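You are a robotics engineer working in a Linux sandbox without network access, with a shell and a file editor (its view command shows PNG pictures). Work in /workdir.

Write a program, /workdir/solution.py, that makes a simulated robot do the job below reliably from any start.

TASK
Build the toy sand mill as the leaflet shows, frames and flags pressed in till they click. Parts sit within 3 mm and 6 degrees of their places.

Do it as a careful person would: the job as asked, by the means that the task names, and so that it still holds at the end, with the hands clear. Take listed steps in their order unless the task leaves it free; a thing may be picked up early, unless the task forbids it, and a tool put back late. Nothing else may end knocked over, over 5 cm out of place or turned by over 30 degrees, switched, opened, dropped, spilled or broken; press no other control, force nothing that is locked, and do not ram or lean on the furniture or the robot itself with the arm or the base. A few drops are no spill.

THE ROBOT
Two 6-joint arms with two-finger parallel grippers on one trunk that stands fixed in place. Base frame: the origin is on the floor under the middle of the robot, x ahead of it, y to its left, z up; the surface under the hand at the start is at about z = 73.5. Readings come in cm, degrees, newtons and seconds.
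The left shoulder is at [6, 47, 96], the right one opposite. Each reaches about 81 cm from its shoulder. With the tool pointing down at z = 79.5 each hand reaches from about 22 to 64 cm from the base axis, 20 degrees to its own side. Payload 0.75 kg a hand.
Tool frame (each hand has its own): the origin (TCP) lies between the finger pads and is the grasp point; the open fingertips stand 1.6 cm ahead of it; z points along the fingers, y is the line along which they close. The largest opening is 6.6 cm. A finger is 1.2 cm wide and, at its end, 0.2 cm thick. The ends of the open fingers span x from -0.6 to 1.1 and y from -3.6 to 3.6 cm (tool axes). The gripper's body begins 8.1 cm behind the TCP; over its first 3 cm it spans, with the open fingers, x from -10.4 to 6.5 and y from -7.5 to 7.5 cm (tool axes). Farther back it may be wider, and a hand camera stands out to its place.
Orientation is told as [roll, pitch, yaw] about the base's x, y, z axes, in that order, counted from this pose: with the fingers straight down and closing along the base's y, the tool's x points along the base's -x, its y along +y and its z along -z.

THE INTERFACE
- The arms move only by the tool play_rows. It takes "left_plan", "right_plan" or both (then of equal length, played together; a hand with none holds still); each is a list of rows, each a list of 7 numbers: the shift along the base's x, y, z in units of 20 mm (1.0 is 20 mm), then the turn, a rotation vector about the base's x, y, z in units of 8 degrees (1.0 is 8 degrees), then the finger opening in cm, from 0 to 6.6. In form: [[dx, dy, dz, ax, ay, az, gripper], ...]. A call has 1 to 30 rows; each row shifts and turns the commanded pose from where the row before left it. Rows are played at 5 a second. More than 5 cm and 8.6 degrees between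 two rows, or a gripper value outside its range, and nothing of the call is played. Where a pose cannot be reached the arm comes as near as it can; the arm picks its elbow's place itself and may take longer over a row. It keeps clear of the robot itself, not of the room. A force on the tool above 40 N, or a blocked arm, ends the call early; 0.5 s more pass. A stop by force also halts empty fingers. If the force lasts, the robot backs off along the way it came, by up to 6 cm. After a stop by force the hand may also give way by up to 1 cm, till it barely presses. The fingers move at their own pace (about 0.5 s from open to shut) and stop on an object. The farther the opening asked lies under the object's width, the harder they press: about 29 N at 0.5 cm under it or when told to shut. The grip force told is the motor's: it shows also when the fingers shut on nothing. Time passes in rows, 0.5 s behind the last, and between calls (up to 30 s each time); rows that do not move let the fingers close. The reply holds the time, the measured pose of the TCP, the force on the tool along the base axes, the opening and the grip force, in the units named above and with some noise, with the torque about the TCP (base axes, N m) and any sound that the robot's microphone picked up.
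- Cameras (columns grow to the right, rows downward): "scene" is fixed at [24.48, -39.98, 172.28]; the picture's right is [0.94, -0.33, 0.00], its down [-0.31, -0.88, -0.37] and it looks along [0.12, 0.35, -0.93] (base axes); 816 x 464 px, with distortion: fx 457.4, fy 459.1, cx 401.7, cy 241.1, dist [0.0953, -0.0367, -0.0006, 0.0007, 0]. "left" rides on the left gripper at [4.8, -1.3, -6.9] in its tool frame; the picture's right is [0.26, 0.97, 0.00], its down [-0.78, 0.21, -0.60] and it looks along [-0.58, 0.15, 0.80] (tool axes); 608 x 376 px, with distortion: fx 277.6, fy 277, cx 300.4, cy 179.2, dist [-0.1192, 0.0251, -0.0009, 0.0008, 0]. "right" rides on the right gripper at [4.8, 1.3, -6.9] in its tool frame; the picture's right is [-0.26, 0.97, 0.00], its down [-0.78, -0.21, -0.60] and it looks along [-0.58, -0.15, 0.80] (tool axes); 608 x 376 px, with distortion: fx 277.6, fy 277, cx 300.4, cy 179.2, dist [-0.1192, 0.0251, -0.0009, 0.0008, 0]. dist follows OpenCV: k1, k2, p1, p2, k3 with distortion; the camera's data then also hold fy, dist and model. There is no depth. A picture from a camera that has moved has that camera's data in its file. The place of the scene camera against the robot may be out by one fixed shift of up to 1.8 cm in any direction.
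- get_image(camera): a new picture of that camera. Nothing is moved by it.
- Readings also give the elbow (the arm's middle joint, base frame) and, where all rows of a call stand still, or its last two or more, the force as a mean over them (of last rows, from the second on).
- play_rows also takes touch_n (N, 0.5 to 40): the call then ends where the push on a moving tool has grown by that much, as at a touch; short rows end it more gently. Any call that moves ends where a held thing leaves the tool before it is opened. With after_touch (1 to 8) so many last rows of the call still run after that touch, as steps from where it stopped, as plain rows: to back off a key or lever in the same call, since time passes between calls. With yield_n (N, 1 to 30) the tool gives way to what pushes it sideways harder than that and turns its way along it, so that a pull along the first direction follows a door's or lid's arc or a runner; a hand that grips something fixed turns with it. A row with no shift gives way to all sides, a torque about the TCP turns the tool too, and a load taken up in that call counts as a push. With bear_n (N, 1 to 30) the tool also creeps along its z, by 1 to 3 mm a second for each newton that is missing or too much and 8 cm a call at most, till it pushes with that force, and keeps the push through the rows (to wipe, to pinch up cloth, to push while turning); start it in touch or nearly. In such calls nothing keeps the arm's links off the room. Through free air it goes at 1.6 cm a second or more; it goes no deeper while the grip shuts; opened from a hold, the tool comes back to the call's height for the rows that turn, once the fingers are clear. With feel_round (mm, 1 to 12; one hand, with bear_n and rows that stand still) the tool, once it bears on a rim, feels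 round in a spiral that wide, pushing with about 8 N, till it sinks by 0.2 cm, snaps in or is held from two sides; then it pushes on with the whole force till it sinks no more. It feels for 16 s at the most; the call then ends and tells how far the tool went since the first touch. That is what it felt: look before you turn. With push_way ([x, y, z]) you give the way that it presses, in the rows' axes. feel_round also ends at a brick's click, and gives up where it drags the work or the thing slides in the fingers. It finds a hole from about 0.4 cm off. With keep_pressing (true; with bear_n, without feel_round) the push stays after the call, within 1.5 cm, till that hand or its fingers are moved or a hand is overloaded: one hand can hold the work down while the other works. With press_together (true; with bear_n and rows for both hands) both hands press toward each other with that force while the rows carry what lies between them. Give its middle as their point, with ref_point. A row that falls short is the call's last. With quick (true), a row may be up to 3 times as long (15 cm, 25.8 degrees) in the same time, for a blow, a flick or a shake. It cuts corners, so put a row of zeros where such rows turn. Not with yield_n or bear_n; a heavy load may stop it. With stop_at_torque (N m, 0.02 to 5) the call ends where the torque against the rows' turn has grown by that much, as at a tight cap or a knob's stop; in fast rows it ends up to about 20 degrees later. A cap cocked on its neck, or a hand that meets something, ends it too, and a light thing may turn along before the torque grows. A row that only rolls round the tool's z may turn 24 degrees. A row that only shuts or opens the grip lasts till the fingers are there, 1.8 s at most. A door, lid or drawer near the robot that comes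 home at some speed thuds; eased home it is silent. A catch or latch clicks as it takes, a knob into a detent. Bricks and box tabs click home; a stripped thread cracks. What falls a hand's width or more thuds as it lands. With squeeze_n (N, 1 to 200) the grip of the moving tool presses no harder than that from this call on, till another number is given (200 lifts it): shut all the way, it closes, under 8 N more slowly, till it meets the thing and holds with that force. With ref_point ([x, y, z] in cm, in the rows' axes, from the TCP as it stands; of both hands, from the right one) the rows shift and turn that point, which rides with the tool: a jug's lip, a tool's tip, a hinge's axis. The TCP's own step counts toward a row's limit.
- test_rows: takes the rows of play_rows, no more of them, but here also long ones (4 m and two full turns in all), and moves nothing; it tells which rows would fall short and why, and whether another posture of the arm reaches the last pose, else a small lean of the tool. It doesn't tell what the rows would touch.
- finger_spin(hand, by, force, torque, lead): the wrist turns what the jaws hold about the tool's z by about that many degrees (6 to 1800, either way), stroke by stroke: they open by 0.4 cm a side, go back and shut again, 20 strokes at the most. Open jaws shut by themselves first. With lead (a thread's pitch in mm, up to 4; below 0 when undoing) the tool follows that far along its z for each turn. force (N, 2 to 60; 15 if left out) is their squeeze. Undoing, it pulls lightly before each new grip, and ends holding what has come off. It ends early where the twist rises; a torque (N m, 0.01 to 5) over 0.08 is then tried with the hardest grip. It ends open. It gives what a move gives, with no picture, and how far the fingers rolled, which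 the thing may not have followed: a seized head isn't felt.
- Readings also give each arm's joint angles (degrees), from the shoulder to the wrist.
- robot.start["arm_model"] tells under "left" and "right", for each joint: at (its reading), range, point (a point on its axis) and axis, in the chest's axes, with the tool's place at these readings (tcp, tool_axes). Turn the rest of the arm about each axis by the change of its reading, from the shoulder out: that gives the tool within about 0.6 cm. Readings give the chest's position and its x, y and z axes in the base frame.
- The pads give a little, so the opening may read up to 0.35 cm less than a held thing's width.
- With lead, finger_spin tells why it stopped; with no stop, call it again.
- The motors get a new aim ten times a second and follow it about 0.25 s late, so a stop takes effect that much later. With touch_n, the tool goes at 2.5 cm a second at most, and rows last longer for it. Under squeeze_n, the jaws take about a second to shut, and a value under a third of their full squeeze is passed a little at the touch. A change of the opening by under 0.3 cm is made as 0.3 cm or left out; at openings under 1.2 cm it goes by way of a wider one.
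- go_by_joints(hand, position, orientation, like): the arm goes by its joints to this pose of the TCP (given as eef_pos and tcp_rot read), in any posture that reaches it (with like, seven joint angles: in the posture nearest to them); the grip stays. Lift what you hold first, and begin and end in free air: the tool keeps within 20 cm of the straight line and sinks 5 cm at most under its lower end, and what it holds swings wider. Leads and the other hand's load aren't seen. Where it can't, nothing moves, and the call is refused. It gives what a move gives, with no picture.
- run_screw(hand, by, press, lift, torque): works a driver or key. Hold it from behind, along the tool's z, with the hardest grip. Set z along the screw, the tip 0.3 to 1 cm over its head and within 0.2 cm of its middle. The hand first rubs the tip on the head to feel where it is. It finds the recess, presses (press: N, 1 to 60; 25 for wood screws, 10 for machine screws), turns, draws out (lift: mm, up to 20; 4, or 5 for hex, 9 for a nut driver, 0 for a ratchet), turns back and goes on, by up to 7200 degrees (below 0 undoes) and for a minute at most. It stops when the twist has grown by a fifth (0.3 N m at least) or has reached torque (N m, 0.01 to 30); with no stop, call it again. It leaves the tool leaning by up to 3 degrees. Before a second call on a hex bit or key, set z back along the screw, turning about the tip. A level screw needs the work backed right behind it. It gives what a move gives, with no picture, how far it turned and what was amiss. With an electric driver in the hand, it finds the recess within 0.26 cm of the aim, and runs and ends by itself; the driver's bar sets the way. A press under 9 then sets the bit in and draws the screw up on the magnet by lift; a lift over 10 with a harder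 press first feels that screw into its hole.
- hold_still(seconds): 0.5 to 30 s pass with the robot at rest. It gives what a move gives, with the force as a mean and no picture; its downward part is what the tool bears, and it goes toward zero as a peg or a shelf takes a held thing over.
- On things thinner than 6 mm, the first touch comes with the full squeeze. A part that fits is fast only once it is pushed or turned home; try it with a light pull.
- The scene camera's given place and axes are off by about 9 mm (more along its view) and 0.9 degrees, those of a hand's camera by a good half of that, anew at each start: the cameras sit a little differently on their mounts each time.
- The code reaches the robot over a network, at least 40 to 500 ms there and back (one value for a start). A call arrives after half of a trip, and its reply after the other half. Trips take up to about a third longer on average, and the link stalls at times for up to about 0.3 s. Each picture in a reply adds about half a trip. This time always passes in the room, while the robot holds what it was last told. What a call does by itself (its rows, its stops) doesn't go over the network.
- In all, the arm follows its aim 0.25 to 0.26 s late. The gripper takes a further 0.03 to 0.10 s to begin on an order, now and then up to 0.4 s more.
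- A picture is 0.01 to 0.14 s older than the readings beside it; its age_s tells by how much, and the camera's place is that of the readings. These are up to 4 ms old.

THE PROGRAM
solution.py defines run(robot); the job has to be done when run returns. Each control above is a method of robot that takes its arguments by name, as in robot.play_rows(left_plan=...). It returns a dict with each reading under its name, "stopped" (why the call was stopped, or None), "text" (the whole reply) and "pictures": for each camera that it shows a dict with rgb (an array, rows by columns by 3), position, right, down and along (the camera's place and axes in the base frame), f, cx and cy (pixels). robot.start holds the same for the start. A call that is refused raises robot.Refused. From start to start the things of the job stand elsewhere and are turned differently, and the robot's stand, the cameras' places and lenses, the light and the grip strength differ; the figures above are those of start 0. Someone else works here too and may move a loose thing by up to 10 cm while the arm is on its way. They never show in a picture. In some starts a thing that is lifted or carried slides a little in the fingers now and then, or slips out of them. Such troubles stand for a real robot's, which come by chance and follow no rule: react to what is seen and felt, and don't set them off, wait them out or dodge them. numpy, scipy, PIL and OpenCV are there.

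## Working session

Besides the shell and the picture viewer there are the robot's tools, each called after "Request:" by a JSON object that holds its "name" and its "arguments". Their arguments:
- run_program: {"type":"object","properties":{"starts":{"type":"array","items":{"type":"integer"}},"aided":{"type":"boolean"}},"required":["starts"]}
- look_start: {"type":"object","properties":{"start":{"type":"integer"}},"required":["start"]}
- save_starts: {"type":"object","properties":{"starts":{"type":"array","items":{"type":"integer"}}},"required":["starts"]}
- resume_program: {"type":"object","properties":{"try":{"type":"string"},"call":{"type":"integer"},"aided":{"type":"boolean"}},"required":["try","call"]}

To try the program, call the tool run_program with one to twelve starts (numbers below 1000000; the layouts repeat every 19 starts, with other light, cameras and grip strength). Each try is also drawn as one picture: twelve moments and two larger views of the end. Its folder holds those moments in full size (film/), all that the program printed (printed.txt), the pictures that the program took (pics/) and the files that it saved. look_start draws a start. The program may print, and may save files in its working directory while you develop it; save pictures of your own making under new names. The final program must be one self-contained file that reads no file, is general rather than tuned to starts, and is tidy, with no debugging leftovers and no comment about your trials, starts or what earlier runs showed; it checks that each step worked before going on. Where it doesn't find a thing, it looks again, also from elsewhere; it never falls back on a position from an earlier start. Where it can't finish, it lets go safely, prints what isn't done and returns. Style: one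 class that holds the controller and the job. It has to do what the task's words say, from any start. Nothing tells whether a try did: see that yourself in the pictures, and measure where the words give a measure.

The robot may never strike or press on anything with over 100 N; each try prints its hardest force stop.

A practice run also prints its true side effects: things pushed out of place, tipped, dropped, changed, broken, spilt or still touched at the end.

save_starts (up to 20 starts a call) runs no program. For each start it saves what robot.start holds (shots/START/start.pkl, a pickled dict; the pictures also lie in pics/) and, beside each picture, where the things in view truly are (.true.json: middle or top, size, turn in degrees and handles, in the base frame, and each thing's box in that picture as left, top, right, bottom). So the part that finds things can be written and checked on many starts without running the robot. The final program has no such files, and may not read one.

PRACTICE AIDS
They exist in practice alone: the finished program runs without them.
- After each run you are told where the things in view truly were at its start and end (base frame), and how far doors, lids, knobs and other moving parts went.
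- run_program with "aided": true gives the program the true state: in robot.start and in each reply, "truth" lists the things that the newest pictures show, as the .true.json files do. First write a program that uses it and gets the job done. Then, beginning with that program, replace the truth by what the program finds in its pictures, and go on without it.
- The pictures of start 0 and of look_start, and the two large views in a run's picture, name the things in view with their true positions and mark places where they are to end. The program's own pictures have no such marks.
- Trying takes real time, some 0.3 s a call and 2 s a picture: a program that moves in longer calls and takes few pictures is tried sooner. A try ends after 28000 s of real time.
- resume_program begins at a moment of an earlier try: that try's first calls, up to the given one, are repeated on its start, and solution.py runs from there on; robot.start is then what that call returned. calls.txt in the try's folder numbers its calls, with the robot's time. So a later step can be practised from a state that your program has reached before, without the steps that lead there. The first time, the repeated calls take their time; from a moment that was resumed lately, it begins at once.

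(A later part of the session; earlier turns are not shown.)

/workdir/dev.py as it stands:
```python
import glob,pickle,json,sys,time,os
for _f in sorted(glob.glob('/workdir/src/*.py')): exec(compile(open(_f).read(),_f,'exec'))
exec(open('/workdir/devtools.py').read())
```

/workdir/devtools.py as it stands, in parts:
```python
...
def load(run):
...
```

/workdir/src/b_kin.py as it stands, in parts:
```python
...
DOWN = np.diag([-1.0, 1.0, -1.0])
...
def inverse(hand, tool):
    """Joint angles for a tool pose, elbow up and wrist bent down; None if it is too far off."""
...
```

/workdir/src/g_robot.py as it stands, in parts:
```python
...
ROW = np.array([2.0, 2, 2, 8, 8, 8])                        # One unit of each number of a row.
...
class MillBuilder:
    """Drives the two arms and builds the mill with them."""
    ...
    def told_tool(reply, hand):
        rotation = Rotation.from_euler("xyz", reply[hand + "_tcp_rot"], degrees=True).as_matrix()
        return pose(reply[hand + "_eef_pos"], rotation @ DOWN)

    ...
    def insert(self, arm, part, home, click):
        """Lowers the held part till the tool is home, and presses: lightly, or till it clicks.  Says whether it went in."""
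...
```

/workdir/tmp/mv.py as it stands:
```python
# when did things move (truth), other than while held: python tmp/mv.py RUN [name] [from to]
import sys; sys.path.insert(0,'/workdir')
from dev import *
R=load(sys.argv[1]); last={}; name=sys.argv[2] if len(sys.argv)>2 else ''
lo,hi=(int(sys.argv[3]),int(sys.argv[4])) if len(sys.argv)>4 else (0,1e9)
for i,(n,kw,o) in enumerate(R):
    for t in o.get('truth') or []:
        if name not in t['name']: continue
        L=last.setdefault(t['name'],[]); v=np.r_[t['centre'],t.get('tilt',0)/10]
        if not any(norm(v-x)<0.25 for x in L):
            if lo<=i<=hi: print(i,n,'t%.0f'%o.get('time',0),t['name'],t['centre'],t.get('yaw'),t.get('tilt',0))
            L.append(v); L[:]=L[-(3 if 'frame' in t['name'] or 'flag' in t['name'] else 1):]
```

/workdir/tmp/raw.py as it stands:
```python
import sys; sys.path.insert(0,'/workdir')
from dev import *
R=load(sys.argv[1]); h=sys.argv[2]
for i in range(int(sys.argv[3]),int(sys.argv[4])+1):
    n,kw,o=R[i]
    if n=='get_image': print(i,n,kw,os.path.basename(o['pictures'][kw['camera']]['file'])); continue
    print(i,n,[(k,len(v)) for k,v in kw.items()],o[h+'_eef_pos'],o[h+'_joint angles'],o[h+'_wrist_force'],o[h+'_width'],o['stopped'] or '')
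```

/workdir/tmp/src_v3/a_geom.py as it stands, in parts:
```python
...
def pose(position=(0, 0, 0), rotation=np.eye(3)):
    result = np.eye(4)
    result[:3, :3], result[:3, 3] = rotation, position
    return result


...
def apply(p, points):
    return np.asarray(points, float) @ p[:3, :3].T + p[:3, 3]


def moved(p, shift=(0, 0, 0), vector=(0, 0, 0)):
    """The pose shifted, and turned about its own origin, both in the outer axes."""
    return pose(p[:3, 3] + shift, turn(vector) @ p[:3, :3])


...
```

```bash
cd /workdir && cat tmp/ms.py; cat ed.py; cat t_full.py
```

```text
import sys; sys.path.insert(0,'/workdir/tmp')
from vf import *
import re
def joint(views,parts,reaches=(12,7,4,3,2,1.5),sp=3.0):
    base,*group,part=parts
    if len(views)>1: loosen(views[0],.5,.7)
    for e in group:
        if e.seat is not None: loosen(e,(.08,.08,.04),.7,nearest_twin(e.kind,e.seat,e.pose))
    loosen(base,(.5,.5,.4),(.6,.6,4),pose((*base.pose[:2,3],TABLE),turn(heading(base.pose[:,0])*Z))); loosen(part,.3,5)
    fit(views,parts,reaches,sp)
def shift_of(view,parts,point,cm):
    d=apply(inv(view.pose),point)[2]
    s,m=best_shift(view,[e for e in visible_edges(view,parts) if e.part is not parts[-1]],int(cm*view.focal[0]/d/2)*2)
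    return view.pose[:3,:2]@(s/view.focal*d),m
def m0(V,P): joint(V,P)
def m1(V,P):
    pt=middle_of(P[-1]); s,m=shift_of(V[-1],P,pt,1.4)
    if m>.3: P[0].pose=moved(P[0].pose,s)
    s,m=shift_of(V[0],P,pt,2.2); V[0].pose=moved(V[0].pose,-s)
    joint(V,P)
def multi(V,P,S,hs=True):
    E=[*V,*P]; st=[e.pose for e in E]; res=[]; pt=middle_of(P[-1])
    if hs: st[0]=moved(V[0].pose,-shift_of(V[0],P,pt,2.2)[0])
    for s in S:
        for e,p in zip(E,st): e.pose=p
        P[0].pose=moved(P[0].pose,s); V[0].pose=moved(V[0].pose,s); joint(V,P)
        res.append((sum(v.support*(1+.7*v.detail/max(v.score,.1)) for v in V),[e.pose for e in E]))
    for e,p in zip(E,max(res,key=lambda r:r[0])[1]): e.pose=p
def m2(V,P): multi(V,P,[0*Z,shift_of(V[-1],P,middle_of(P[-1]),1.4)[0]])
def m3(V,P): multi(V,P,[0*Z,*(.7*V[-1].pose[:3,:3].T),*(-.7*V[-1].pose[:3,:3].T)])
rng=np.random.default_rng(1); T=[]
for run in sys.argv[1:]:
    r=Run(run); prev=''
    for l in open(r.d+'/log.txt'):
        m=re.match(r'\s+fit#(\d+) .*held.*base',l); first='travel' in prev; prev=l
        if not(m and first): continue
        V,P,A=r.fit(int(m[1]))
        if len(V)<2: continue
        E=[*V,*P]; m3(V,P); ref=[e.pose for e in E]; foot=lambda:apply(inv(P[0].pose)@place_of(P[-1],V[-1]),P[-1].kind.foot); f0=foot(); out=[]
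        for k in range(3):
            a,b=rng.normal(0,.55,(2,3)); o=[]
            for M in (m0,m1,m2,m3):
                for e,p in zip(E,ref): e.pose=p
                P[0].pose=moved(P[0].pose,a,rng.normal(0,.5,3)); V[0].pose=moved(V[0].pose,a+b); M(V,P); o.append(norm(foot()-f0))
            out.append(o)
        T+=out
        if np.max(out)>.12: print(run,m[1],P[-1].kind.name,np.array(out).T.round(1).tolist(),flush=True)
print(len(T),(np.array(T)>.12).mean(0))
def sub(f,a,b):
    f='/workdir/src/'+f+'.py' if '.' not in f else f
    s=open(f).read(); assert s.count(a)==1,(f,a,s.count(a)); open(f,'w').write(s.replace(a,b))
def redef(f,name,new):
    "replace a whole def (function or method) by new text"
    import re
    f='/workdir/src/'+f+'.py' if '.' not in f else f
    L=open(f).read().split('\n'); I=[i for i,l in enumerate(L) if re.match(r'( {4})?def '+name+r'\(',l)]; assert len(I)==1,(name,I)
    i=I[0]; ind=len(L[i])-len(L[i].lstrip()); j=i+1
    while j<len(L) and (not L[j].strip() or len(L[j])-len(L[j].lstrip())>ind): j+=1
    if new:
        while not L[j-1].strip(): j-=1
    open(f,'w').write('\n'.join(L[:i]+(new.strip('\n').split('\n') if new else [])+L[j:]))

def run(robot):
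    cv2.setNumThreads(1); b=Dev(robot)
    try: b.build()
    except Exception: log(traceback.format_exc()); print('FAILED at step',b.k,traceback.format_exc().split('\n')[-2])
    log('END',b.at()); print(b.at(),'; '.join(b.notes)[:600])
```

```bash
cd /workdir && for d in runs/01[4-8]_start*; do echo $d; grep -E "^ placed .*(deck|funnel|sieve|cup|wheel)" $d/log.txt | sed -E 's/ placed \[[^]]*\] //; s/basin \[.*//' | cut -c1-130 | grep -v "\[[1-9]\.[0-9]* " | head -8; done
```

```text
runs/014_start0
cup [0.09 0.42] [ 0.05 -0.06  0.42] [  0.6   0.1 165.5] TRUE [ 0.07 -0.07  1.3 ] y-4 t0 
runs/014_start15
cup [0.14 0.19] [39.22 14.49 74.53] [  0.1  -0.4 -45.1] TRUE [ 10.96 -15.49   3.7 ] y137 t0 
cup [0.22 0.67] [39.33 14.37 74.52] [ -0.6  -0.3 -30.4] TRUE [ 11.24 -15.49   3.6 ] y95 t0 
cup [0.22 0.55] [39.5  14.2  74.53] [ -0.6  -0.2 -15.4] TRUE [ 10.96 -15.63   3.6 ] y113 t1 
cup [0.16 0.61] [39.59 14.11 74.5 ] [ -0.6  -0.4 -29.8] TRUE [ 10.68 -15.49   3.7 ] y132 t1 
cup [0.09 0.17] [39.64 14.13 74.5 ] [ -0.1  -0.2 -44.9] TRUE [ 10.75 -15.56   3.6 ] y117 t1 
green deck [0.09 0.44] [-0.05  0.1   9.64] [-0.4 -0.2  0.4] TRUE [-0.14  0.   10.2 ] y-179 t0 
purple wheel [0.15 0.7 ] [ 0.05 -0.07 13.71] [-14.3  -0.7   0.1] TRUE [ 0.07 -0.07 13.7 ] y179 t3 
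white deck [0.08 0.65] [-0.08 -0.04 16.66] [-0.2  0.1 -0.6] TRUE [-0.07 -0.07 17.2 ] y179 t0 
runs/014_start16
cup [0.13 0.07] [-0.13  0.01  0.43] [  0.1   0.  -89.7] TRUE [-0.07  0.07  1.3 ] y48 t0 
yellow wheel [0.06 0.12] [-0.08  0.13  5.81] [   0.2  -52.3 -172.1] TRUE [-0.07  0.07  5.8 ] y0 t48 
green deck [0.04 0.15] [-0.01  0.06  9.64] [-0.3  0.1 -0. ] TRUE [ 0.   0.  10.2] y179 t0 
purple wheel [0.27 0.8 ] [-0.22  0.06 13.68] [  -0.7    1.5 -179.6] TRUE [-0.07  0.07 13.7 ] y-179 t3 
white deck [0.12 0.34] [ 0.05  0.03 16.68] [-0.1  0.1  0.1] TRUE [ 0.   0.  17.2] y0 t0 
funnel [0.06 0.95] [ 0.02  0.03 17.87] [  0.4  -1.  -77.2] TRUE [ 0.   0.  19.3] y107 t0 
sieve [0.18 0.56] [-0.04 -0.25 21.84] [ -0.5   0.4 -90.6] TRUE [-0.01 -0.42 22.5 ] y168 t0 
runs/014_start4
cup [0.16 0.16] [-0.13  0.09  0.45] [   0.     0.2 -134.3] TRUE [-0.07  0.07  1.3 ] y32 t0 
yellow wheel [0.1  3.03] [0.1  0.05 5.81] [-15.6  -2.7   0.6] TRUE [0.  0.  5.8] y-180 t11 
green deck [0.07 0.38] [ 0.05 -0.03  9.65] [ 0.1 -0.1 -0.1] TRUE [ 0.07 -0.07 10.2 ] y0 t0 
purple wheel [0.17 2.69] [ 0.14 -0.01 13.72] [   3.8    3.  -178.4] TRUE [ 0.07  0.07 13.7 ] y-179 t11 
white deck [0.28 0.68] [-0.13  0.21 16.73] [-0.2 -0.2  0.4] TRUE [-0.07  0.07 17.2 ] y-180 t0 
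funnel [0.01 1.2 ] [-0.02  0.01 17.81] [ -0.6  -0.1 -59.2] TRUE [-0.14 -0.   19.3 ] y-156 t0 
sieve [0.03 0.64] [ 0.04 -0.   21.83] [  0.4   0.5 -45.2] TRUE [-0.07 -0.07 22.5 ] y100 t0 
runs/014_start5
cup [0.15 0.44] [-0.01  0.15  0.43] [ 0.4 -0.3 89.4] TRUE [-0.07  0.21  1.3 ] y-43 t3 
yellow wheel [0.05 1.28] [-0.01 -0.05  5.82] [  -1.   -27.9 -177.1] TRUE [0.  0.  5.8] y0 t11 
green deck [0.05 0.24] [-0.   -0.09  9.63] [  0.2  -0.2 179.6] TRUE [ 0.   0.  10.2] y0 t0 
purple wheel [0.11 0.16] [-0.03  0.06 13.69] [  -0.1   23.4 -178.1] TRUE [-0.14 -0.   13.7 ] y0 t11 
white deck [0.11 0.27] [-0.04 -0.05 16.67] [  0.1   0.2 179.8] TRUE [ 0.   0.  17.2] y0 t0 
funnel [0.08 1.39] [-0.12  0.05 17.82] [  1.1  -0.7 121.3] TRUE [-0.07  0.07 19.3 ] y31 t0 
sieve [0.1  0.12] [-0.14  0.16 21.81] [   0.1    0.1 -119.4] TRUE [-0.22  0.21 22.5 ] y108 t0 
runs/014_start9
cup [0.14 0.27] [-0.13 -0.04  0.43] [  0.4   0.  149. ] TRUE [-0.14  0.    1.3 ] y-70 t0 
yellow wheel [0.12 1.01] [-0.02  0.09  5.87] [ 0.4  1.1 -0.3] TRUE [-0.07  0.07  5.8 ] y-180 t11 
green deck [0.04 0.52] [ 0.03 -0.02  9.64] [ 0.1  0.2 -0.1] TRUE [-0.   0.  10.2] y-1 t0 
purple wheel [0.24 0.45] [ 0.21  0.04 13.7 ] [16.  -0.4  0.3] TRUE [ 0.14 -0.   13.7 ] y-179 t11 
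white deck [0.13 0.32] [ 0.02  0.1  16.68] [-0.2 -0.2  0.1] TRUE [ 0.07 -0.07 17.2 ] y-180 t0 
funnel [0.04 0.52] [ 0.02 -0.06 17.81] [ -0.4   0.2 133.9] TRUE [ 0.   -0.14 19.3 ] y81 t0 
sieve [0.05 0.23] [ 0.1  -0.13 21.8 ] [ 0.2  0.1 59.5] TRUE [ 0.14 -0.28 22.5 ] y-15 t0 
runs/015_start4
runs/016_start23
runs/016_start4
runs/016_start42
runs/016_start61
runs/017_start23
runs/017_start4
runs/017_start42
runs/017_start61
runs/018_start1
cup [0.16 0.13] [ 0.15 -0.07  0.4 ] [-0.1 -0.1 61.3] TRUE [0.14 0.   1.3 ] y82 t0 
yellow wheel [0.18 0.23] [0.14 0.05 5.82] [  0.1  26.1 178. ] TRUE [0.07 0.07 5.8 ] y0 t11 
green deck [0.03 0.12] [-0.03 -0.02  9.63] [   0.1    0.3 -179.8] TRUE [ 0.   0.  10.2] y-180 t0 
purple wheel [0.21 0.31] [ 0.21  0.   13.71] [  -0.2   41.8 -174.4] TRUE [ 0.14  0.   13.7 ] y1 t11 
white deck [0.1  0.41] [-0.02 -0.09 16.68] [  -0.1    0.  -179.7] TRUE [ 0.   0.  17.2] y1 t0 
funnel [0.47 1.97] [ 40.11 -38.86  76.29] [ -0.3  -2.  -44.5] TRUE [ 0.68 -2.6  20.9 ] y30 t3 
funnel [0.62 2.08] [ 39.85 -39.08  76.41] [  0.9  -2.  -44.9] TRUE [ 0.68 -2.6  20.9 ] y22 t3 
runs/018_start13
cup [0.19 0.53] [ 0.17 -0.1   0.41] [ 0.2 -0.5  0.6] TRUE [ 0.14 -0.14  1.3 ] y51 t0 
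yellow wheel [0.05 0.93] [0.04 0.02 5.78] [  1.4 -22.2 178.4] TRUE [ 0.  -0.   5.8] y0 t11 
green deck [0.07 0.49] [ 0.05 -0.06  9.62] [  0.    0.3 179.8] TRUE [ 0.07 -0.07 10.2 ] y-1 t0 
purple wheel [0.15 2.01] [-0.16  0.03 13.71] [  -2.6   23.4 -177.2] TRUE [-0.07  0.07 13.7 ] y-1 t11 
white deck [0.14 0.38] [ 0.05 -0.12 16.73] [ -0.2  -0.4 179.7] TRUE [ 0.14  0.   17.2 ] y-1 t0 
funnel [0.03 0.21] [-0.03 -0.01 17.84] [   0.1   -0.3 -135.9] TRUE [ 0.   0.  19.3] y-99 t0 
sieve [0.13 0.35] [-0.13  0.14 21.81] [   0.5   -0.1 -165.3] TRUE [-0.14  0.14 22.5 ] y-45 t0 
runs/018_start14
cup [0.16 0.57] [-0.11  0.13  0.41] [  -0.7    0.1 -120. ] TRUE [0.   0.14 1.3 ] y-162 t0 
yellow wheel [0.2  0.17] [ 0.17 -0.03  5.87] [14.9 -0.  -0.1] TRUE [ 0.14 -0.    5.8 ] y-180 t11 
green deck [0.07 0.22] [-0.03 -0.01  9.65] [-0.1  0.1  0. ] TRUE [-0.07 -0.07 10.2 ] y-180 t0 
purple wheel [0.16 1.72] [ 0.15  0.01 13.73] [15.  -1.2  1.1] TRUE [ 0.   0.  13.7] y-180 t11 
white deck [0.08 0.45] [-0.02  0.04 16.65] [-0.3 -0.1  0.2] TRUE [ 0.   0.  17.2] y0 t0 
funnel [0.13 0.22] [-0.13 -0.04 17.86] [  0.1   0.4 104. ] TRUE [-0.07 -0.07 19.3 ] y168 t0 
sieve [0.16 0.48] [-0.25 -0.05 21.82] [  0.4   0.3 -15.2] TRUE [-0.29 -0.14 22.5 ] y172 t0 
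runs/018_start17
cup [0.12 0.93] [-0.11  0.07  0.45] [  -0.8    0.7 -105. ] TRUE [-0.14  0.    1.3 ] y59 t0 
yellow wheel [0.26 0.22] [-0.25 -0.05  5.76] [-12.9   0.2  -0. ] TRUE [-0.07 -0.07  5.8 ] y-180 t11 
green deck [0.03 0.24] [0.02 0.01 9.65] [   0.    -0.  -179.7] TRUE [ 0.   0.  10.2] y0 t0 
purple wheel [0.23 0.35] [-0.18 -0.07 13.7 ] [-11.6   0.1   0.4] TRUE [-0.07 -0.07 13.7 ] y-179 t11 
white deck [0.1  0.61] [ 0.04 -0.   16.7 ] [-0.3 -0.   0.4] TRUE [ 0.07 -0.07 17.2 ] y-179 t0 
funnel [0.08 0.96] [-0.02 -0.14 17.81] [-0.6 -0.2 13.4] TRUE [-0.   -0.14 19.3 ] y-125 t0 
sieve [0.12 0.27] [-0.07 -0.2  21.81] [  0.    0.3 -92.5] TRUE [-0.   -0.28 22.5 ] y179 t0 
runs/018_start3
cup [0.11 0.61] [0.12 0.03 0.41] [ 0.1 -0.6 14.5] TRUE [0.07 0.07 1.3 ] y-130 t0 
yellow wheel [0.15 0.56] [0.13 0.   5.8 ] [  0.4 -21.7 178.1] TRUE [0.14 0.   5.8 ] y-1 t6 
green deck [0.04 0.11] [-0.03 -0.04  9.63] [  -0.     0.4 -179.9] TRUE [ 0.   0.  10.2] y0 t0 
purple wheel [0.12 0.1 ] [ 0.03 -0.09 13.7 ] [  -0.4   -1.  -179.7] TRUE [ 0.   0.  13.7] y0 t23 
white deck [0.13 0.23] [-0.05 -0.08 16.68] [   0.    -0.  -179.9] TRUE [ 0.   0.  17.2] y0 t0 
funnel [0.03 0.53] [ 0.01  0.07 17.82] [ 0.8 -0.1 13. ] TRUE [ 0.07  0.07 19.3 ] y138 t0 
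sieve [0.14 0.07] [ 0.13  0.14 21.82] [   0.1    0.  -165.2] TRUE [ 0.21  0.21 22.5 ] y-43 t0 
runs/018_start8
cup [0.13 0.39] [-0.13 -0.05  0.42] [  -0.6    0.  -179.3] TRUE [-0.21 -0.07  1.3 ] y-180 t0 
yellow wheel [0.12 0.2 ] [-0.13 -0.04  5.8 ] [-13.9   0.2  -0.1] TRUE [-0.07 -0.07  5.8 ] y-180 t10 
green deck [0.07 0.13] [-0.03  0.01  9.62] [  -0.    -0.2 -179.8] TRUE [-0.14  0.   10.2 ] y0 t0 
purple wheel [0.23 1.03] [-0.21  0.01 13.72] [-0.9  0.8  0.2] TRUE [-0.07  0.07 13.7 ] y-180 t11 
white deck [0.09 0.64] [-0.02 -0.05 16.67] [  -0.3   -0.1 -179.6] TRUE [-0.14  0.   17.2 ] y1 t0 
funnel [0.06 0.31] [ 40.31 -33.78  75.9 ] [ -0.1  -0.4 -45. ] TRUE [ 0.58  0.84 21.1 ] y-158 t6 
funnel [0.09 0.84] [-0.08  0.02 17.85] [   0.5   -0.6 -149.3] TRUE [-0.14  0.   19.3 ] y124 t0 
sieve [0.08 0.72] [-0.12  0.03 21.84] [ 0.2  0.7 29.6] TRUE [-0.14  0.   22.5 ] y29 t0 
```

```bash
cd /workdir && cat > tmp/jq.py <<'E'
# commanded and read joints: python tmp/jq.py RUN hand from to
import sys; sys.path.insert(0,'/workdir')
from dev import *
def series(run,h):
    R=load(run); cmd=MillBuilder.told_tool(R[0][2],h)
    for i,(n,kw,o) in enumerate(R):
        if n=='go_by_joints' and kw['hand']==h: cmd=pose(kw['position'],Rotation.from_euler('xyz',kw['orientation'],degrees=True).as_matrix()@DOWN)
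        if n=='play_rows' and h+'_plan' in kw:
            cs=[]
            for r in kw[h+'_plan']: cmd=moved(cmd,*(np.array(r[:6])*ROW).reshape(2,3)); cs.append(cmd)
            yield i,cs,MillBuilder.told_tool(o,h),o
if __name__=='__main__':
    h=sys.argv[2]; last=None; name=sys.argv[5] if len(sys.argv)>5 else 'xx'
    for i,cs,t,o in series(sys.argv[1],h):
        if int(sys.argv[3])<=i<=int(sys.argv[4]):
            q=inverse(h,t); print(i,len(cs),'dq',q-(q if last is None else last),'cmd-q',inverse(h,cs[-1])-q,apply(t,2*Z),o[h+'_width'],[x['centre'] for x in o.get('truth',[]) if name in x['name']]); last=q
E
python tmp/jq.py 018_start8 right 895 906 funnel;  python tmp/jq.py 018_start8 right 932 943 sieve; grep -n -A3 "push.*-2.\]" runs/018_start14/log.txt | tail -8 | cut -c1-150;  grep -n -A3 "push.*-2.\]" runs/018_start17/log.txt | tail -4 | cut -c1-150
```

```text
896 3 dq [0. 0. 0. 0. 0. 0.] cmd-q [-0.12 -0.41 -0.9  -0.1   0.08  0.18] [39.61 -2.5  95.05] 5.67 [[39.8, -3.9, 94.1]]
897 2 dq [-0.3   1.17 -1.9  -0.22  0.95 -0.09] cmd-q [-0.16 -0.38 -0.92  0.05  0.12 -0.28] [40.14 -2.44 94.97] 5.67 [[40.3, -3.8, 94.1]]
898 2 dq [-0.01  0.41 -0.77  0.12  0.78 -0.11] cmd-q [ 0.   -0.21 -1.21  0.24  0.29  0.02] [40.1  -2.42 94.98] 5.67 [[40.3, -3.8, 94.1]]
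899 2 dq [-0.    0.72 -0.52  0.18  0.25  0.04] cmd-q [-0.01 -0.33 -0.9  -0.04  0.11  0.04] [40.11 -2.3  94.57] 5.67 [[40.3, -3.7, 93.7]]
900 2 dq [-0.    0.65  0.02 -0.15 -0.06  0.06] cmd-q [-0.03 -0.48 -0.52 -0.14 -0.18 -0.14] [40.15 -2.34 93.91] 5.67 [[40.3, -3.7, 93.0]]
901 2 dq [ 0.01  0.2   0.14 -0.05 -0.25 -0.01] cmd-q [-0.   -0.43 -0.06  0.07 -0.31 -0.22] [40.18 -2.33 93.65] 5.67 [[40.4, -3.7, 92.8]]
902 3 dq [-0.02  0.01  0.03  0.02 -0.02 -0.13] cmd-q [ 0.02 -0.12  0.14 -0.09  0.03  0.12] [40.19 -2.34 93.63] 5.67 [[40.4, -3.7, 92.8]]
903 3 dq [-0.03 -0.1   0.07 -0.07  0.33 -0.02] cmd-q [ 0.03 -1.15 -0.57  0.07 -0.33  0.02] [40.13 -2.49 93.66] 5.67 [[40.3, -3.8, 92.8]]
904 2 dq [ 0.03  0.07 -0.14 -0.13 -0.12  0.06] cmd-q [ 0.   -1.21 -0.43  0.19 -0.22 -0.04] [40.21 -2.42 93.68] 6.61 [[40.3, -3.9, 92.8]]
905 12 dq [-0.03  0.37 -9.27 -0.07  8.65  0.68] cmd-q [ 0.03 -0.14 -1.35 -0.    0.57  0.39] [40.25 -2.41 98.2 ] 6.61 [[40.3, -3.9, 92.8]]
933 3 dq [0. 0. 0. 0. 0. 0.] cmd-q [-0.1  -0.41 -0.8   0.33 -0.33 -0.06] [39.47 -3.2  96.7 ] 1.06 [[39.7, -4.0, 97.1]]
934 2 dq [-0.24  1.01 -1.56 -0.38  0.52  0.06] cmd-q [-0.13 -0.11 -1.33  0.14  0.41  0.08] [40.02 -3.14 96.56] 1.06 [[40.2, -4.0, 96.9]]
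935 2 dq [ 0.01  0.63 -1.2   0.03  0.89  0.45] cmd-q [ 0.05 -0.4  -0.79  0.38  0.13 -0.01] [40.08 -3.02 96.63] 1.06 [[40.3, -3.9, 97.0]]
936 2 dq [-0.02  0.6  -0.12  0.12  0.25 -0.36] cmd-q [ 0.11 -0.43 -0.97  0.01  0.18  0.14] [40.03 -3.02 96.14] 1.06 [[40.3, -3.9, 96.5]]
937 2 dq [ 0.02  0.11  0.04 -0.15 -0.36 -0.11] cmd-q [ 0.09 -0.39 -0.3   0.06  0.06  0.22] [40.14 -2.98 96.  ] 1.06 [[40.4, -3.8, 96.4]]
938 2 dq [-0.06  0.2   0.47  0.19 -0.16 -0.25] cmd-q [ 0.18 -0.31 -0.15  0.08 -0.15  0.13] [40.07 -3.05 95.58] 1.06 [[40.3, -3.9, 96.0]]
939 3 dq [-0.06 -0.02  0.14  0.21 -0.17 -0.08] cmd-q [ 0.06 -0.08 -0.   -0.56  0.2   0.07] [40.09 -3.04 95.56] 1.06 [[40.3, -3.9, 96.0]]
940 3 dq [ 0.02  0.03 -0.21 -0.31  0.26  0.1 ] cmd-q [-0.02 -1.23 -0.29  0.31 -0.26 -0.1 ] [40.11 -3.11 95.59] 1.06 [[40.3, -3.9, 96.0]]
941 2 dq [-0.01 -0.09  0.14  0.08 -0.16 -0.06] cmd-q [-0.01 -1.14 -0.43  0.23 -0.1  -0.04] [40.12 -3.09 95.61] 2.36 [[40.3, -3.9, 96.0]]
942 12 dq [-2.57 -1.54 -4.71 -0.21  6.58  0.83] cmd-q [-0.12 -1.92 -1.03 -0.08  0.35  0.38] [41.29 -5.08 99.46] 2.36 [[40.3, -3.9, 96.0]]
561-     at [0.14 0.05 0.07]
562-   push [562 t844 cpu121] [0. 0. 0.] [-0.01 -0.01  0.02  0.07 -0.06  0.17] [-2.2, -1.7, -0.4] w 5.52
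563-  insert [562 t844 cpu121] True 6
--
602:   push [606 t902 cpu127] [-0. -0. -2.] [ 0.01  0.    0.    0.32 -0.16 -0.13] [4.7, 6.6, 14.4] w 1.06
603-     at [ 0.08 -0.03  0.02]
604-   push [607 t904 cpu127] [0. 0. 0.] [-0.01 -0.01  0.02 -0.09 -0.04  0.3 ] [0.4, 0.6, 0.3] w 1.06
605-  insert [607 t904 cpu127] True 6
723:   push [716 t1235 cpu257] [-0. -0. -2.] [-0.03  0.01  0.13  0.1  -0.1  -0.02] [2.6, 4.3, 8.3] w 1.04
724-     at [0.08 0.03 0.15]
725-   push [717 t1236 cpu257] [0. 0. 0.] [-0.   -0.01  0.02 -0.1  -0.    0.  ] [5.3, 7.6, 1.5] w 1.04
726-  insert [717 t1236 cpu257] True 6
```

```bash
cd /workdir && python tmp/jq.py 018_start14 right 600 612 "mill " | cut -c1-260 | sed -E 's/dq.*\] \[/[/';  python tmp/jq.py 018_start17 right 710 722 "mill "| sed -E 's/dq.*\] \[/[/'; grep -n "insert" runs/014_start16/log.txt | tail -1; sed -n 586,608p runs/018_start14/log.txt | cut -c1-170
```

```text
600 2 [35.38 -3.22 96.44] 1.06 [[35.5, -3.8, 74.3], [35.5, -3.7, 83.7], [35.5, -3.7, 90.7], [35.6, -3.8, 92.8], [35.9, -4.0, 96.9]]
601 2 [35.33 -3.14 96.5 ] 1.06 [[35.5, -3.8, 74.3], [35.5, -3.7, 83.7], [35.5, -3.7, 90.7], [35.6, -3.8, 92.8], [35.8, -3.9, 96.9]]
602 2 [35.3  -3.17 96.73] 1.06 [[35.5, -3.8, 74.3], [35.5, -3.7, 83.7], [35.5, -3.7, 90.7], [35.6, -3.8, 92.8], [35.8, -3.9, 97.2]]
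603 2 [35.13 -3.23 95.97] 1.06 [[35.5, -3.8, 74.3], [35.5, -3.7, 83.7], [35.5, -3.7, 90.7], [35.6, -3.8, 92.8], [35.6, -4.0, 96.4]]
604 2 [35.31 -3.1  95.93] 1.06 [[35.5, -3.8, 74.3], [35.5, -3.7, 83.7], [35.5, -3.7, 90.7], [35.6, -3.8, 92.8], [35.8, -3.9, 96.4]]
605 2 [35.23 -3.18 95.52] 1.06 [[35.5, -3.8, 74.3], [35.5, -3.7, 83.7], [35.5, -3.8, 90.7], [35.6, -3.8, 92.8], [35.7, -3.9, 96.0]]
606 3 [35.25 -3.17 95.51] 1.06 [[35.5, -3.8, 74.3], [35.5, -3.7, 83.7], [35.5, -3.8, 90.7], [35.6, -3.8, 92.8], [35.7, -3.9, 96.0]]
607 3 [35.24 -3.18 95.53] 1.06 [[35.5, -3.8, 74.3], [35.5, -3.7, 83.7], [35.5, -3.8, 90.7], [35.6, -3.8, 92.8], [35.7, -3.9, 96.0]]
608 2 [35.31 -3.13 95.52] 2.36 [[35.5, -3.8, 74.3], [35.5, -3.7, 83.7], [35.5, -3.7, 90.7], [35.6, -3.8, 92.8], [35.8, -3.9, 96.0]]
609 12 [35.58 -3.56 99.63] 2.36 [[35.5, -3.8, 74.3], [35.5, -3.7, 83.7], [35.5, -3.7, 90.7], [35.6, -3.8, 92.8], [35.8, -3.9, 96.0]]
710 2 [35.63  2.06 96.65] 1.04 [[35.5, 1.0, 74.3], [35.5, 1.1, 83.7], [35.5, 1.1, 90.7], [35.6, 1.1, 92.8], [35.7, 1.2, 97.0]]
711 2 [35.59  2.08 96.55] 1.04 [[35.5, 1.0, 74.3], [35.5, 1.1, 83.7], [35.5, 1.1, 90.7], [35.6, 1.1, 92.8], [35.7, 1.2, 97.0]]
712 2 [35.6   2.09 96.55] 1.04 [[35.5, 1.0, 74.3], [35.5, 1.1, 83.7], [35.5, 1.1, 90.7], [35.6, 1.1, 92.8], [35.7, 1.2, 97.0]]
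713 2 [35.65  2.13 96.23] 1.04 [[35.5, 1.0, 74.3], [35.5, 1.1, 83.7], [35.5, 1.1, 90.7], [35.6, 1.1, 92.8], [35.7, 1.2, 96.7]]
714 2 [35.66  2.08 95.71] 1.04 [[35.5, 1.0, 74.3], [35.5, 1.1, 83.7], [35.5, 1.1, 90.7], [35.6, 1.1, 92.8], [35.8, 1.2, 96.1]]
715 2 [35.76  2.18 95.57] 1.04 [[35.5, 1.0, 74.3], [35.5, 1.1, 83.7], [35.6, 1.1, 90.7], [35.7, 1.2, 92.8], [35.8, 1.3, 96.0]]
716 3 [35.73  2.2  95.56] 1.04 [[35.5, 1.0, 74.3], [35.5, 1.1, 83.7], [35.6, 1.1, 90.7], [35.7, 1.2, 92.8], [35.8, 1.3, 96.0]]
717 3 [35.73  2.18 95.58] 1.04 [[35.5, 1.0, 74.3], [35.5, 1.1, 83.7], [35.6, 1.1, 90.7], [35.7, 1.2, 92.8], [35.8, 1.3, 96.0]]
718 2 [35.8   2.16 95.33] 2.44 [[35.5, 1.0, 74.3], [35.5, 1.1, 83.7], [35.5, 1.1, 90.7], [35.6, 1.1, 92.8], [35.7, 1.2, 96.0]]
719 12 [35.84  2.24 99.94] 2.44 [[35.5, 1.0, 74.3], [35.5, 1.1, 83.7], [35.5, 1.1, 90.7], [35.6, 1.1, 92.8], [35.7, 1.2, 96.0]]
678:  insert [649 t978 cpu179] True False
    nudge [-0.01  0.07  0.29  1.   -0.62 -0.21]
    nudge [-0.06 -0.07  0.22  0.41 -0.39 -0.16]
  fit#102 sieve held s0.70 n85 [-0.   -0.01  0.01  0.14 -0.03 -0.34] | base s0.86 [ 0.02  0.06 -0.    0.01  0.04  0.11] | views [0.82 0.75]
    nudge [-0.11 -0.05  0.27 -0.76  0.97 -0.56]
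    nudge [ 0.   -0.12  0.03 -0.95  0.52 -0.39]
    nudge [-0.03  0.01  0.09 -0.41  0.4  -0.14]
  fit#103 sieve held s0.74 n102 [-0.01 -0.01  0.03  0.35 -0.3   0.31] | base s0.91 [ 0.09 -0.06  0.   -0.07 -0.28  0.05] | views [0.78 0.73]
    nudge [-0.19  0.16  0.26 -0.95  1.08 -0.16]
     at [ 0.05 -0.03  0.91]
     at [ 0.23 -0.06  0.93]
     at [0.18 0.01 0.99]
     at [ 0.15 -0.02  1.22]
     at [-0.03 -0.1   0.47]
     at [0.15 0.05 0.42]
     at [ 0.07 -0.04  0.01]
     at [ 0.09 -0.02  0.  ]
   push [606 t902 cpu127] [-0. -0. -2.] [ 0.01  0.    0.    0.32 -0.16 -0.13] [4.7, 6.6, 14.4] w 1.06
     at [ 0.08 -0.03  0.02]
   push [607 t904 cpu127] [0. 0. 0.] [-0.01 -0.01  0.02 -0.09 -0.04  0.3 ] [0.4, 0.6, 0.3] w 1.06
  insert [607 t904 cpu127] True 6
  fit#104 sieve  s0.93 n138 [-0.09 -0.01 -0.    0.73  0.24  0.64] | base s0.83 [ 0.03 -0.09  0.01 -0.07 -0.22  0.07] | views [0.84 0.7 ]
 placed [611 t908 cpu128] sieve [0.16 0.48] [-0.25 -0.05 21.82] [  0.4   0.3 -15.2] TRUE [-0.29 -0.14 22.5 ] y172 t0 basin [35.5, -3.8, 74.3] 136.0
  travel [612 t913 cpu128] l [ 32.  38. 103.] yaw-18 tilt-0 roll0 q [ 19. -15. 112.  -0.  83.   1.] err 0.1 0.4
```

```bash
cd /workdir && grep -n -E "left the tool|thud" runs/01[0-8]_start*/log.txt | cut -c1-200; awk '/^STEP 10/,/^STEP 11/' runs/018_start17/log.txt | grep -v -E "^     at|nudge" | cut -c1-190 | head -60
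```

```text
runs/018_start17/log.txt:467:  !! [466 t748 cpu124] ['stopped in row 1 (right hand): the held thing left the tool; the commanded pose is now the measured one']
runs/018_start17/log.txt:468:MISHAP [467 t749 cpu124] the right arm stopped short: stopped in row 1 (right hand): the held thing left the tool; the commanded pose is now the measured one
runs/018_start17/log.txt:583:  !! [572 t991 cpu207] ['stopped in row 2 (right hand): the held thing left the tool; the commanded pose is now the measured one']
runs/018_start17/log.txt:584:MISHAP [573 t992 cpu207] the right arm stopped short: stopped in row 2 (right hand): the held thing left the tool; the commanded pose is now the measured one
runs/018_start8/log.txt:536:  !! [523 t763 cpu123] ['heard: thud']
STEP 10 flag [457 t711 cpu104]
 plan [457 t711 cpu124] flag [ 62.24 -22.28  73.84] right [ 61.9 -21.1  75. ] yaw153 tilt-31 roll-6 w 0.6 via [ 45.93 -43.67  74.14] [-86.8  35.9 -34.7]
  travel [458 t736 cpu124] r [ 59.4 -27.3  87.3] yaw78 tilt-0 roll0 q [ 20.  51.  44.  -0.  85. -58.] err 0.3 0.2
  fit#83 flag  s0.74 n78 [-0.02 -0.06  0.15  0.25 -0.73 -0.16] | views [0.74]
  fit#84 flag  s0.79 n84 [-0.   -0.02  0.12  2.74 -1.98  0.18] | views [0.79]
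  travel [460 t740 cpu124] r [ 60.8 -20.6  79.3] yaw154 tilt-31 roll0 q [  34.   54.   60.  -33.   55. -102.] err 0.2 0.4
  fit#85 flag  s0.88 n245 [ 0.01 -0.06  0.06 -2.66  1.92 -0.29] | views [0.74 0.96]
  !! [466 t748 cpu124] ['stopped in row 1 (right hand): the held thing left the tool; the commanded pose is now the measured one']
MISHAP [467 t749 cpu124] the right arm stopped short: stopped in row 1 (right hand): the held thing left the tool; the commanded pose is now the measured one
 plan [467 t749 cpu145] flag [ 61.98 -22.53  73.82] right [ 62.1 -21.6  75.2] yaw-27 tilt31 roll6 w 0.6 via [ 45.93 -43.67  74.14] [-86.8  35.9 -34.7]
  travel [468 t775 cpu145] r [ 56.4 -21.1  87.3] yaw3 tilt-0 roll0 q [27. 50. 46.  0. 84. 24.] err 0.1 0.2
  fit#86 flag  s0.91 n90 [-0.58 -0.45 -0.57 -0.63 -0.84 14.15] | views [0.91]
  fit#87 flag  s0.86 n87 [-0.48 -0.42 -0.83 -1.6  -2.28 13.56] | views [0.86]
  travel [470 t778 cpu146] r [ 61.3 -21.1  79.4] yaw-12 tilt32 roll0 q [ 32.  50.  69. -32.  43.  65.] err 0.4 0.7
  fit#88 flag  s0.87 n198 [ 0.17 -0.1   0.15 -0.57  0.17 -0.39] | views [0.92 0.83]
  fit#89 flag held s0.91 n31 [ 0.04 -0.03 -0.24  1.49  0.36 -1.36] | views [0.91]
  travel [481 t795 cpu146] r [ 46.8 -42.6  78.6] yaw45 tilt31 roll-2 q [  -4.   23.  125.   69.   23. -112.] err 0.1 0.2
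   push [488 t804 cpu146] [-0. -0. -2.] [ 0.04  0.01  0.1  -0.04 -0.22  0.2 ] [2.1, 0.0, 3.5] w 0.48
   push [489 t805 cpu146] [0. 0. 0.] [-0.09 -0.   -0.03 -0.03  0.28 -0.  ] [-0.4, 1.4, -0.9] w 0.48
  insert [489 t805 cpu146] True 5
 placed [491 t810 cpu146] flag [0.06 1.43] [ 45.92 -43.72  74.19] [-87.7  36.7 -33.8] TRUE [-35.68  -1.92   2.7 ] y121 t93 [ 5.16 -0.02 21.2 ] y2 t0 basin [35.5, 1.0, 74.3] 136.0
 plan [491 t810 cpu160] flag [ 48.97 -42.04  73.99] right [ 48.9 -40.4  74.8] yaw46 tilt-38 roll-14 w 0.6 via [10.  -4.2  2.1] [ 0.  0. 45.]
  travel [492 t826 cpu160] r [ 43.2 -41.9  87.4] yaw16 tilt-0 roll0 q [  8.  13. 110.  -0.  57.  -8.] err 0.1 0.3
  fit#90 flag  s0.92 n98 [-0.14  0.06  0.13  2.94  2.29 -0.89] | views [0.92]
  fit#91 flag  s0.77 n79 [ 0.14  0.01 -0.43  4.41  1.2   0.39] | views [0.77]
  travel [494 t829 cpu160] r [ 49.9 -39.8  79.3] yaw45 tilt-38 roll-0 q [ 17.  55.  61. -17.  98. -25.] err 0.2 0.2
  fit#92 flag  s0.93 n250 [-0.3  -0.   -0.16  0.5   1.09 -0.35] | views [0.92 0.93]
  fit#93 flag held s0.91 n63 [ 0.07 -0.17 -0.13  5.27  0.95  2.8 ] | views [0.91]
 placed [505 t842 cpu161] flag [ 17.55 122.53] [ 3.1  -0.02  3.33] [ 94.2 -93.4 -50. ] TRUE [-39.22  21.9    3.  ] y179 t93 [ 5.16 -0.02 21.2 ] y2 t0 basin [35.5, 1.0, 74.3] 136.0
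MISHAP [505 t842 cpu161] the flag sits in the fingers so that it cannot be put in
  travel [506 t844 cpu161] r [ 47.4 -41.9  77.9] yaw44 tilt-38 roll6 q [ 13.  53.  69. -14.  94. -29.] err 0.3 0.4
   push [515 t855 cpu161] [-0. -0. -2.] [ 0.04  0.04  0.15  0.04 -0.25 -0.18] [-3.7, -1.1, 5.7] w 0.48
   push [516 t856 cpu161] [0. 0. 0.] [-0.    0.    0.03 -0.02  0.13 -0.06] [-3.5, -0.9, -1.2] w 0.48
  insert [516 t856 cpu161] True 5
 placed [518 t861 cpu161] flag [0.36 0.65] [ 45.55 -43.6   74.23] [-85.1  40.6 -31.3] TRUE [-39.22  21.9    3.  ] y179 t93 [ 5.16 -0.02 21.2 ] y2 t0 basin [35.5, 1.0, 74.3] 136.0
 plan [518 t861 cpu174] flag [ 48.63 -41.99  73.98] right [ 48.4 -40.5  75.2] yaw-135 tilt48 roll10 w 0.6 via [10.   4.2  2.1] [ 0.  0. 45.]
  travel [519 t879 cpu174] r [ 50.7 -40.   86.3] yaw-105 tilt-10 roll0 q [  5.  24.  95.  11.  57. 105.] err 0.1 0.5
  fit#94 flag  s0.92 n108 [-0.04  0.12  0.06 -0.77 -0.98 -2.28] | views [0.92]
  fit#95 flag  s0.83 n100 [-0.03  0.11  0.07 -6.12 -4.53 -1.52] | views [0.83]
  travel [521 t882 cpu174] r [ 50.1 -39.4  79.3] yaw-138 tilt48 roll0 q [ 18.  64.  46. -19. 112. 155.] err 0.2 0.6
  fit#96 flag  s0.91 n199 [-0.25  0.05 -0.13  2.02  1.27 -0.7 ] | views [0.89 0.93]
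  fit#97 flag held s0.66 n39 [ 0.08 -0.04 -0.11  1.95  2.13 -0.69] | views [0.66]
 placed [532 t896 cpu175] flag [ 25.03 117.97] [-1.95 -0.04  3.72] [110.1  96.5  44.7] TRUE [-38.87  21.97   3.  ] y176 t92 [ 5.16 -0.02 21.2 ] y2 t0 basin [35.5, 1.0, 74.3] 136.0
MISHAP [532 t896 cpu175] the flag sits in the fingers so that it cannot be put in
  travel [533 t897 cpu175] r [ 47.2 -41.7  78.2] yaw-137 tilt49 roll2 q [ 17.  58.  63. -21. 103. 159.] err 0.2 0.7
   push [545 t912 cpu175] [-0. -0. -2.] [ 0.03 -0.    0.09  0.    0.   -0.  ] [2.7, 1.4, 6.8] w 0.48
   push [546 t913 cpu175] [0. 0. 0.] [0.01 0.01 0.06 0.05 0.04 0.03] [-5.8, -2.5, -1.0] w 0.48
  insert [546 t913 cpu175] True 5
 placed [548 t918 cpu175] flag [0.21 0.71] [ 45.38 -43.29  74.25] [-82.7  42.9 -32.8] TRUE [-38.87  21.97   3.  ] y176 t92 [ 5.16 -0.02 21.2 ] y2 t0 basin [35.5, 1.0, 74.3] 136.0
 plan [548 t918 cpu190] flag [ 48.54 -41.82  74.06] right [ 48.6 -40.   74.8] yaw42 tilt-47 roll-24 w 0.6 via [10.   4.2  2.1] [ 0.  0. 45.]
  travel [549 t938 cpu190] r [ 42.8 -41.3  87.5] yaw12 tilt-0 roll0 q [  9.  12. 111.   0.  57.  -3.] err 0.1 0.3
  fit#98 flag  s0.83 n85 [ 0.14 -0.1  -0.03 -2.47  0.57  1.32] | views [0.83]
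  fit#99 flag  s0.91 n95 [-0.02 -0.04  0.28 -2.99  1.43  0.49] | views [0.91]
  travel [551 t942 cpu190] r [ 49.7 -38.5  78.7] yaw44 tilt-50 roll-25 q [ 25.  62.  55. -32. 106.  -4.] err 0.3 0.4
  fit#100 flag  s0.89 n239 [-0.25 -0.08 -0.47  0.13 -1.31  0.19] | views [0.95 0.85]
MISHAP [557 t950 cpu190] the flag is in the way of the fingers
  travel [558 t953 cpu191] r [ 37.5 -40.3  97.7] yaw7 tilt-0 roll0 q [ 12.  -4. 111.   0.  73.   5.] err 0.1 0.3
  travel [560 t956 cpu191] r [ 42.9 -51.5  97.7] yaw77 tilt-0 roll0 q [ -7.   4. 101.  -0.  75. -84.] err 0.2 0.3
  search flag ('m0.73 d0.13', array([ 48.6 , -42.09,  74.2 ]), 95)
 plan [561 t956 cpu207] flag [ 48.6  -42.09  74.2 ] right [ 48.1 -40.9  75.4] yaw-110 tilt48 roll-6 w 0.6 via [10.   4.2  2.1] [0. 0. 0.]
```

```bash
cd /workdir && python tmp/raw.py 018_start17 right 461 468 | cut -c1-150; python tmp/mv.py 018_start17 flag 455 470;  python tmp/raw.py 018_start17 right 566 574 | cut -c1-150; python tmp/mv.py 018_start17 flag 560 576; sed -n 460,467p runs/018_start17/log.txt | cut -c1-100;  sed -n 574,583p runs/018_start17/log.txt | cut -c1-130
```

```text
461 get_image {'camera': 'right'} 507_right.png
462 play_rows [('right_plan', 5)] [61.77, -20.72, 77.2] [33.4, 57.2, 0.0, 58.4, -33.8, 51.7, -103.6] [-10.6, -5.7, 3.8] 2.77 
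463 play_rows [('right_plan', 3)] [61.61, -20.76, 76.3] [33.4, 58.1, 0.0, 58.4, -33.8, 51.3, -103.4] [-2.7, -1.7, 2.2] 2.77 
464 play_rows [('right_plan', 2)] [61.65, -20.7, 75.54] [33.3, 59.0, 0.0, 58.0, -33.9, 50.8, -103.2] [-9.4, -6.3, 4.0] 2.77 
465 play_rows [('right_plan', 2)] [61.65, -20.64, 75.1] [33.4, 59.6, 0.0, 57.7, -34.1, 50.5, -102.7] [-10.3, -6.6, 4.2] 2.77 
466 play_rows [('right_plan', 2)] [61.73, -20.59, 75.14] [33.4, 59.7, 0.0, 57.5, -34.1, 50.5, -102.5] [2.2, 2.8, -0.5] 1.26 stopped in row 1 (right ha
467 go_by_joints [('hand', 5), ('position', 3), ('orientation', 3), ('like', 7)] [61.75, -20.59, 75.31] [33.4, 59.6, 0.0, 57.2, -33.9, 50.9, -102.6] [
468 play_rows [('right_plan', 22)] [56.36, -20.84, 87.33] [27.6, 49.5, 0.0, 47.6, -0.5, 82.1, 22.9] [3.1, 1.3, -5.2] 6.58 
459 get_image t0 green flag [61.8, -22.4, 73.9] -145.0 93
466 play_rows t748 green flag [62.3, -22.3, 73.9] -130.0 93
566 play_rows [('right_plan', 5)] [47.53, -40.34, 77.3] [23.5, 51.6, 0.0, 77.2, -31.5, 87.1, 143.4] [11.4, 4.2, -5.2] 2.69 
567 play_rows [('right_plan', 2)] [47.66, -40.37, 77.34] [23.5, 50.4, 0.0, 78.9, -31.9, 84.8, 143.7] [9.6, 4.2, -6.0] 2.69 
568 play_rows [('right_plan', 3)] [47.37, -40.51, 76.32] [23.3, 50.9, 0.0, 79.9, -31.7, 83.0, 144.4] [-1.6, 0.6, 2.5] 2.69 
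569 play_rows [('right_plan', 2)] [47.51, -40.47, 75.76] [23.3, 51.5, 0.0, 79.8, -31.8, 82.0, 144.6] [-8.0, -2.9, 4.1] 2.69 
570 play_rows [('right_plan', 2)] [47.56, -40.42, 75.21] [23.3, 52.3, 0.0, 79.4, -31.8, 81.6, 144.8] [-7.9, -3.5, 4.4] 2.69 
571 play_rows [('right_plan', 2)] [47.57, -40.41, 75.2] [23.4, 52.3, 0.0, 79.5, -32.0, 81.6, 145.0] [5.0, 2.9, 2.5] 2.69 
572 play_rows [('right_plan', 2)] [47.56, -40.46, 75.26] [23.5, 52.2, 0.0, 79.6, -32.3, 81.7, 145.6] [-2.9, -1.6, 1.8] 0.76 stopped in row 2 (right ha
573 go_by_joints [('hand', 5), ('position', 3), ('orientation', 3), ('like', 7)] [47.57, -40.46, 75.28] [23.5, 52.2, 0.0, 79.6, -32.3, 81.7, 145.6] [-
574 play_rows [('right_plan', 22)] [42.66, -43.99, 87.11] [4.9, 11.6, 0.0, 113.2, -0.4, 54.5, -37.1] [8.0, 1.6, -2.0] 6.58 
574 play_rows t1012 green flag [48.3, -41.7, 73.9] -23.0 93
  fit#84 flag  s0.79 n84 [-0.   -0.02  0.12  2.74 -1.98  0.18] | views [0.79]
  travel [460 t740 cpu124] r [ 60.8 -20.6  79.3] yaw154 tilt-31 roll0 q [  34.   54.   60.  -33.   5
  fit#85 flag  s0.88 n245 [ 0.01 -0.06  0.06 -2.66  1.92 -0.29] | views [0.74 0.96]
    nudge [-0.13  0.06  0.03 -0.15  0.24 -0.12]
    nudge [-0.05  0.04  0.04  0.04 -0.17 -0.11]
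    nudge [-0.09 -0.02  0.11 -0.12 -0.31 -0.16]
    nudge [-0.09 -0.07 -0.05 -0.15 -0.17 -0.  ]
  !! [466 t748 cpu124] ['stopped in row 1 (right hand): the held thing left the tool; the commanded 
  fit#102 flag  s0.93 n100 [-0.06 -0.03 -0.25 -4.19 -1.36 -0.19] | views [0.93]
  travel [564 t980 cpu207] r [ 48.6 -39.1  79. ] yaw-110 tilt49 roll0 q [ 25.  54.  70. -32.  94. 144.] err 0.2 0.8
  fit#103 flag  s0.90 n197 [-0.18  0.06 -0.1   4.86 -0.17  0.74] | views [0.95 0.85]
    nudge [ 0.23 -0.07 -0.07  1.26 -1.79  1.  ]
    nudge [ 0.05 -0.04 -0.08  0.44 -0.47  0.12]
    nudge [ 0.11 -0.01  0.07 -0.13 -0.34  0.18]
    nudge [-0.04 -0.04 -0.06 -0.44 -0.01 -0.12]
    nudge [-0.09 -0.09 -0.1  -0.53  0.02 -0.12]
    nudge [-0.11 -0.1  -0.1  -0.27  0.17 -0.23]
  !! [572 t991 cpu207] ['stopped in row 2 (right hand): the held thing left the tool; the commanded pose is now the measured one']
```

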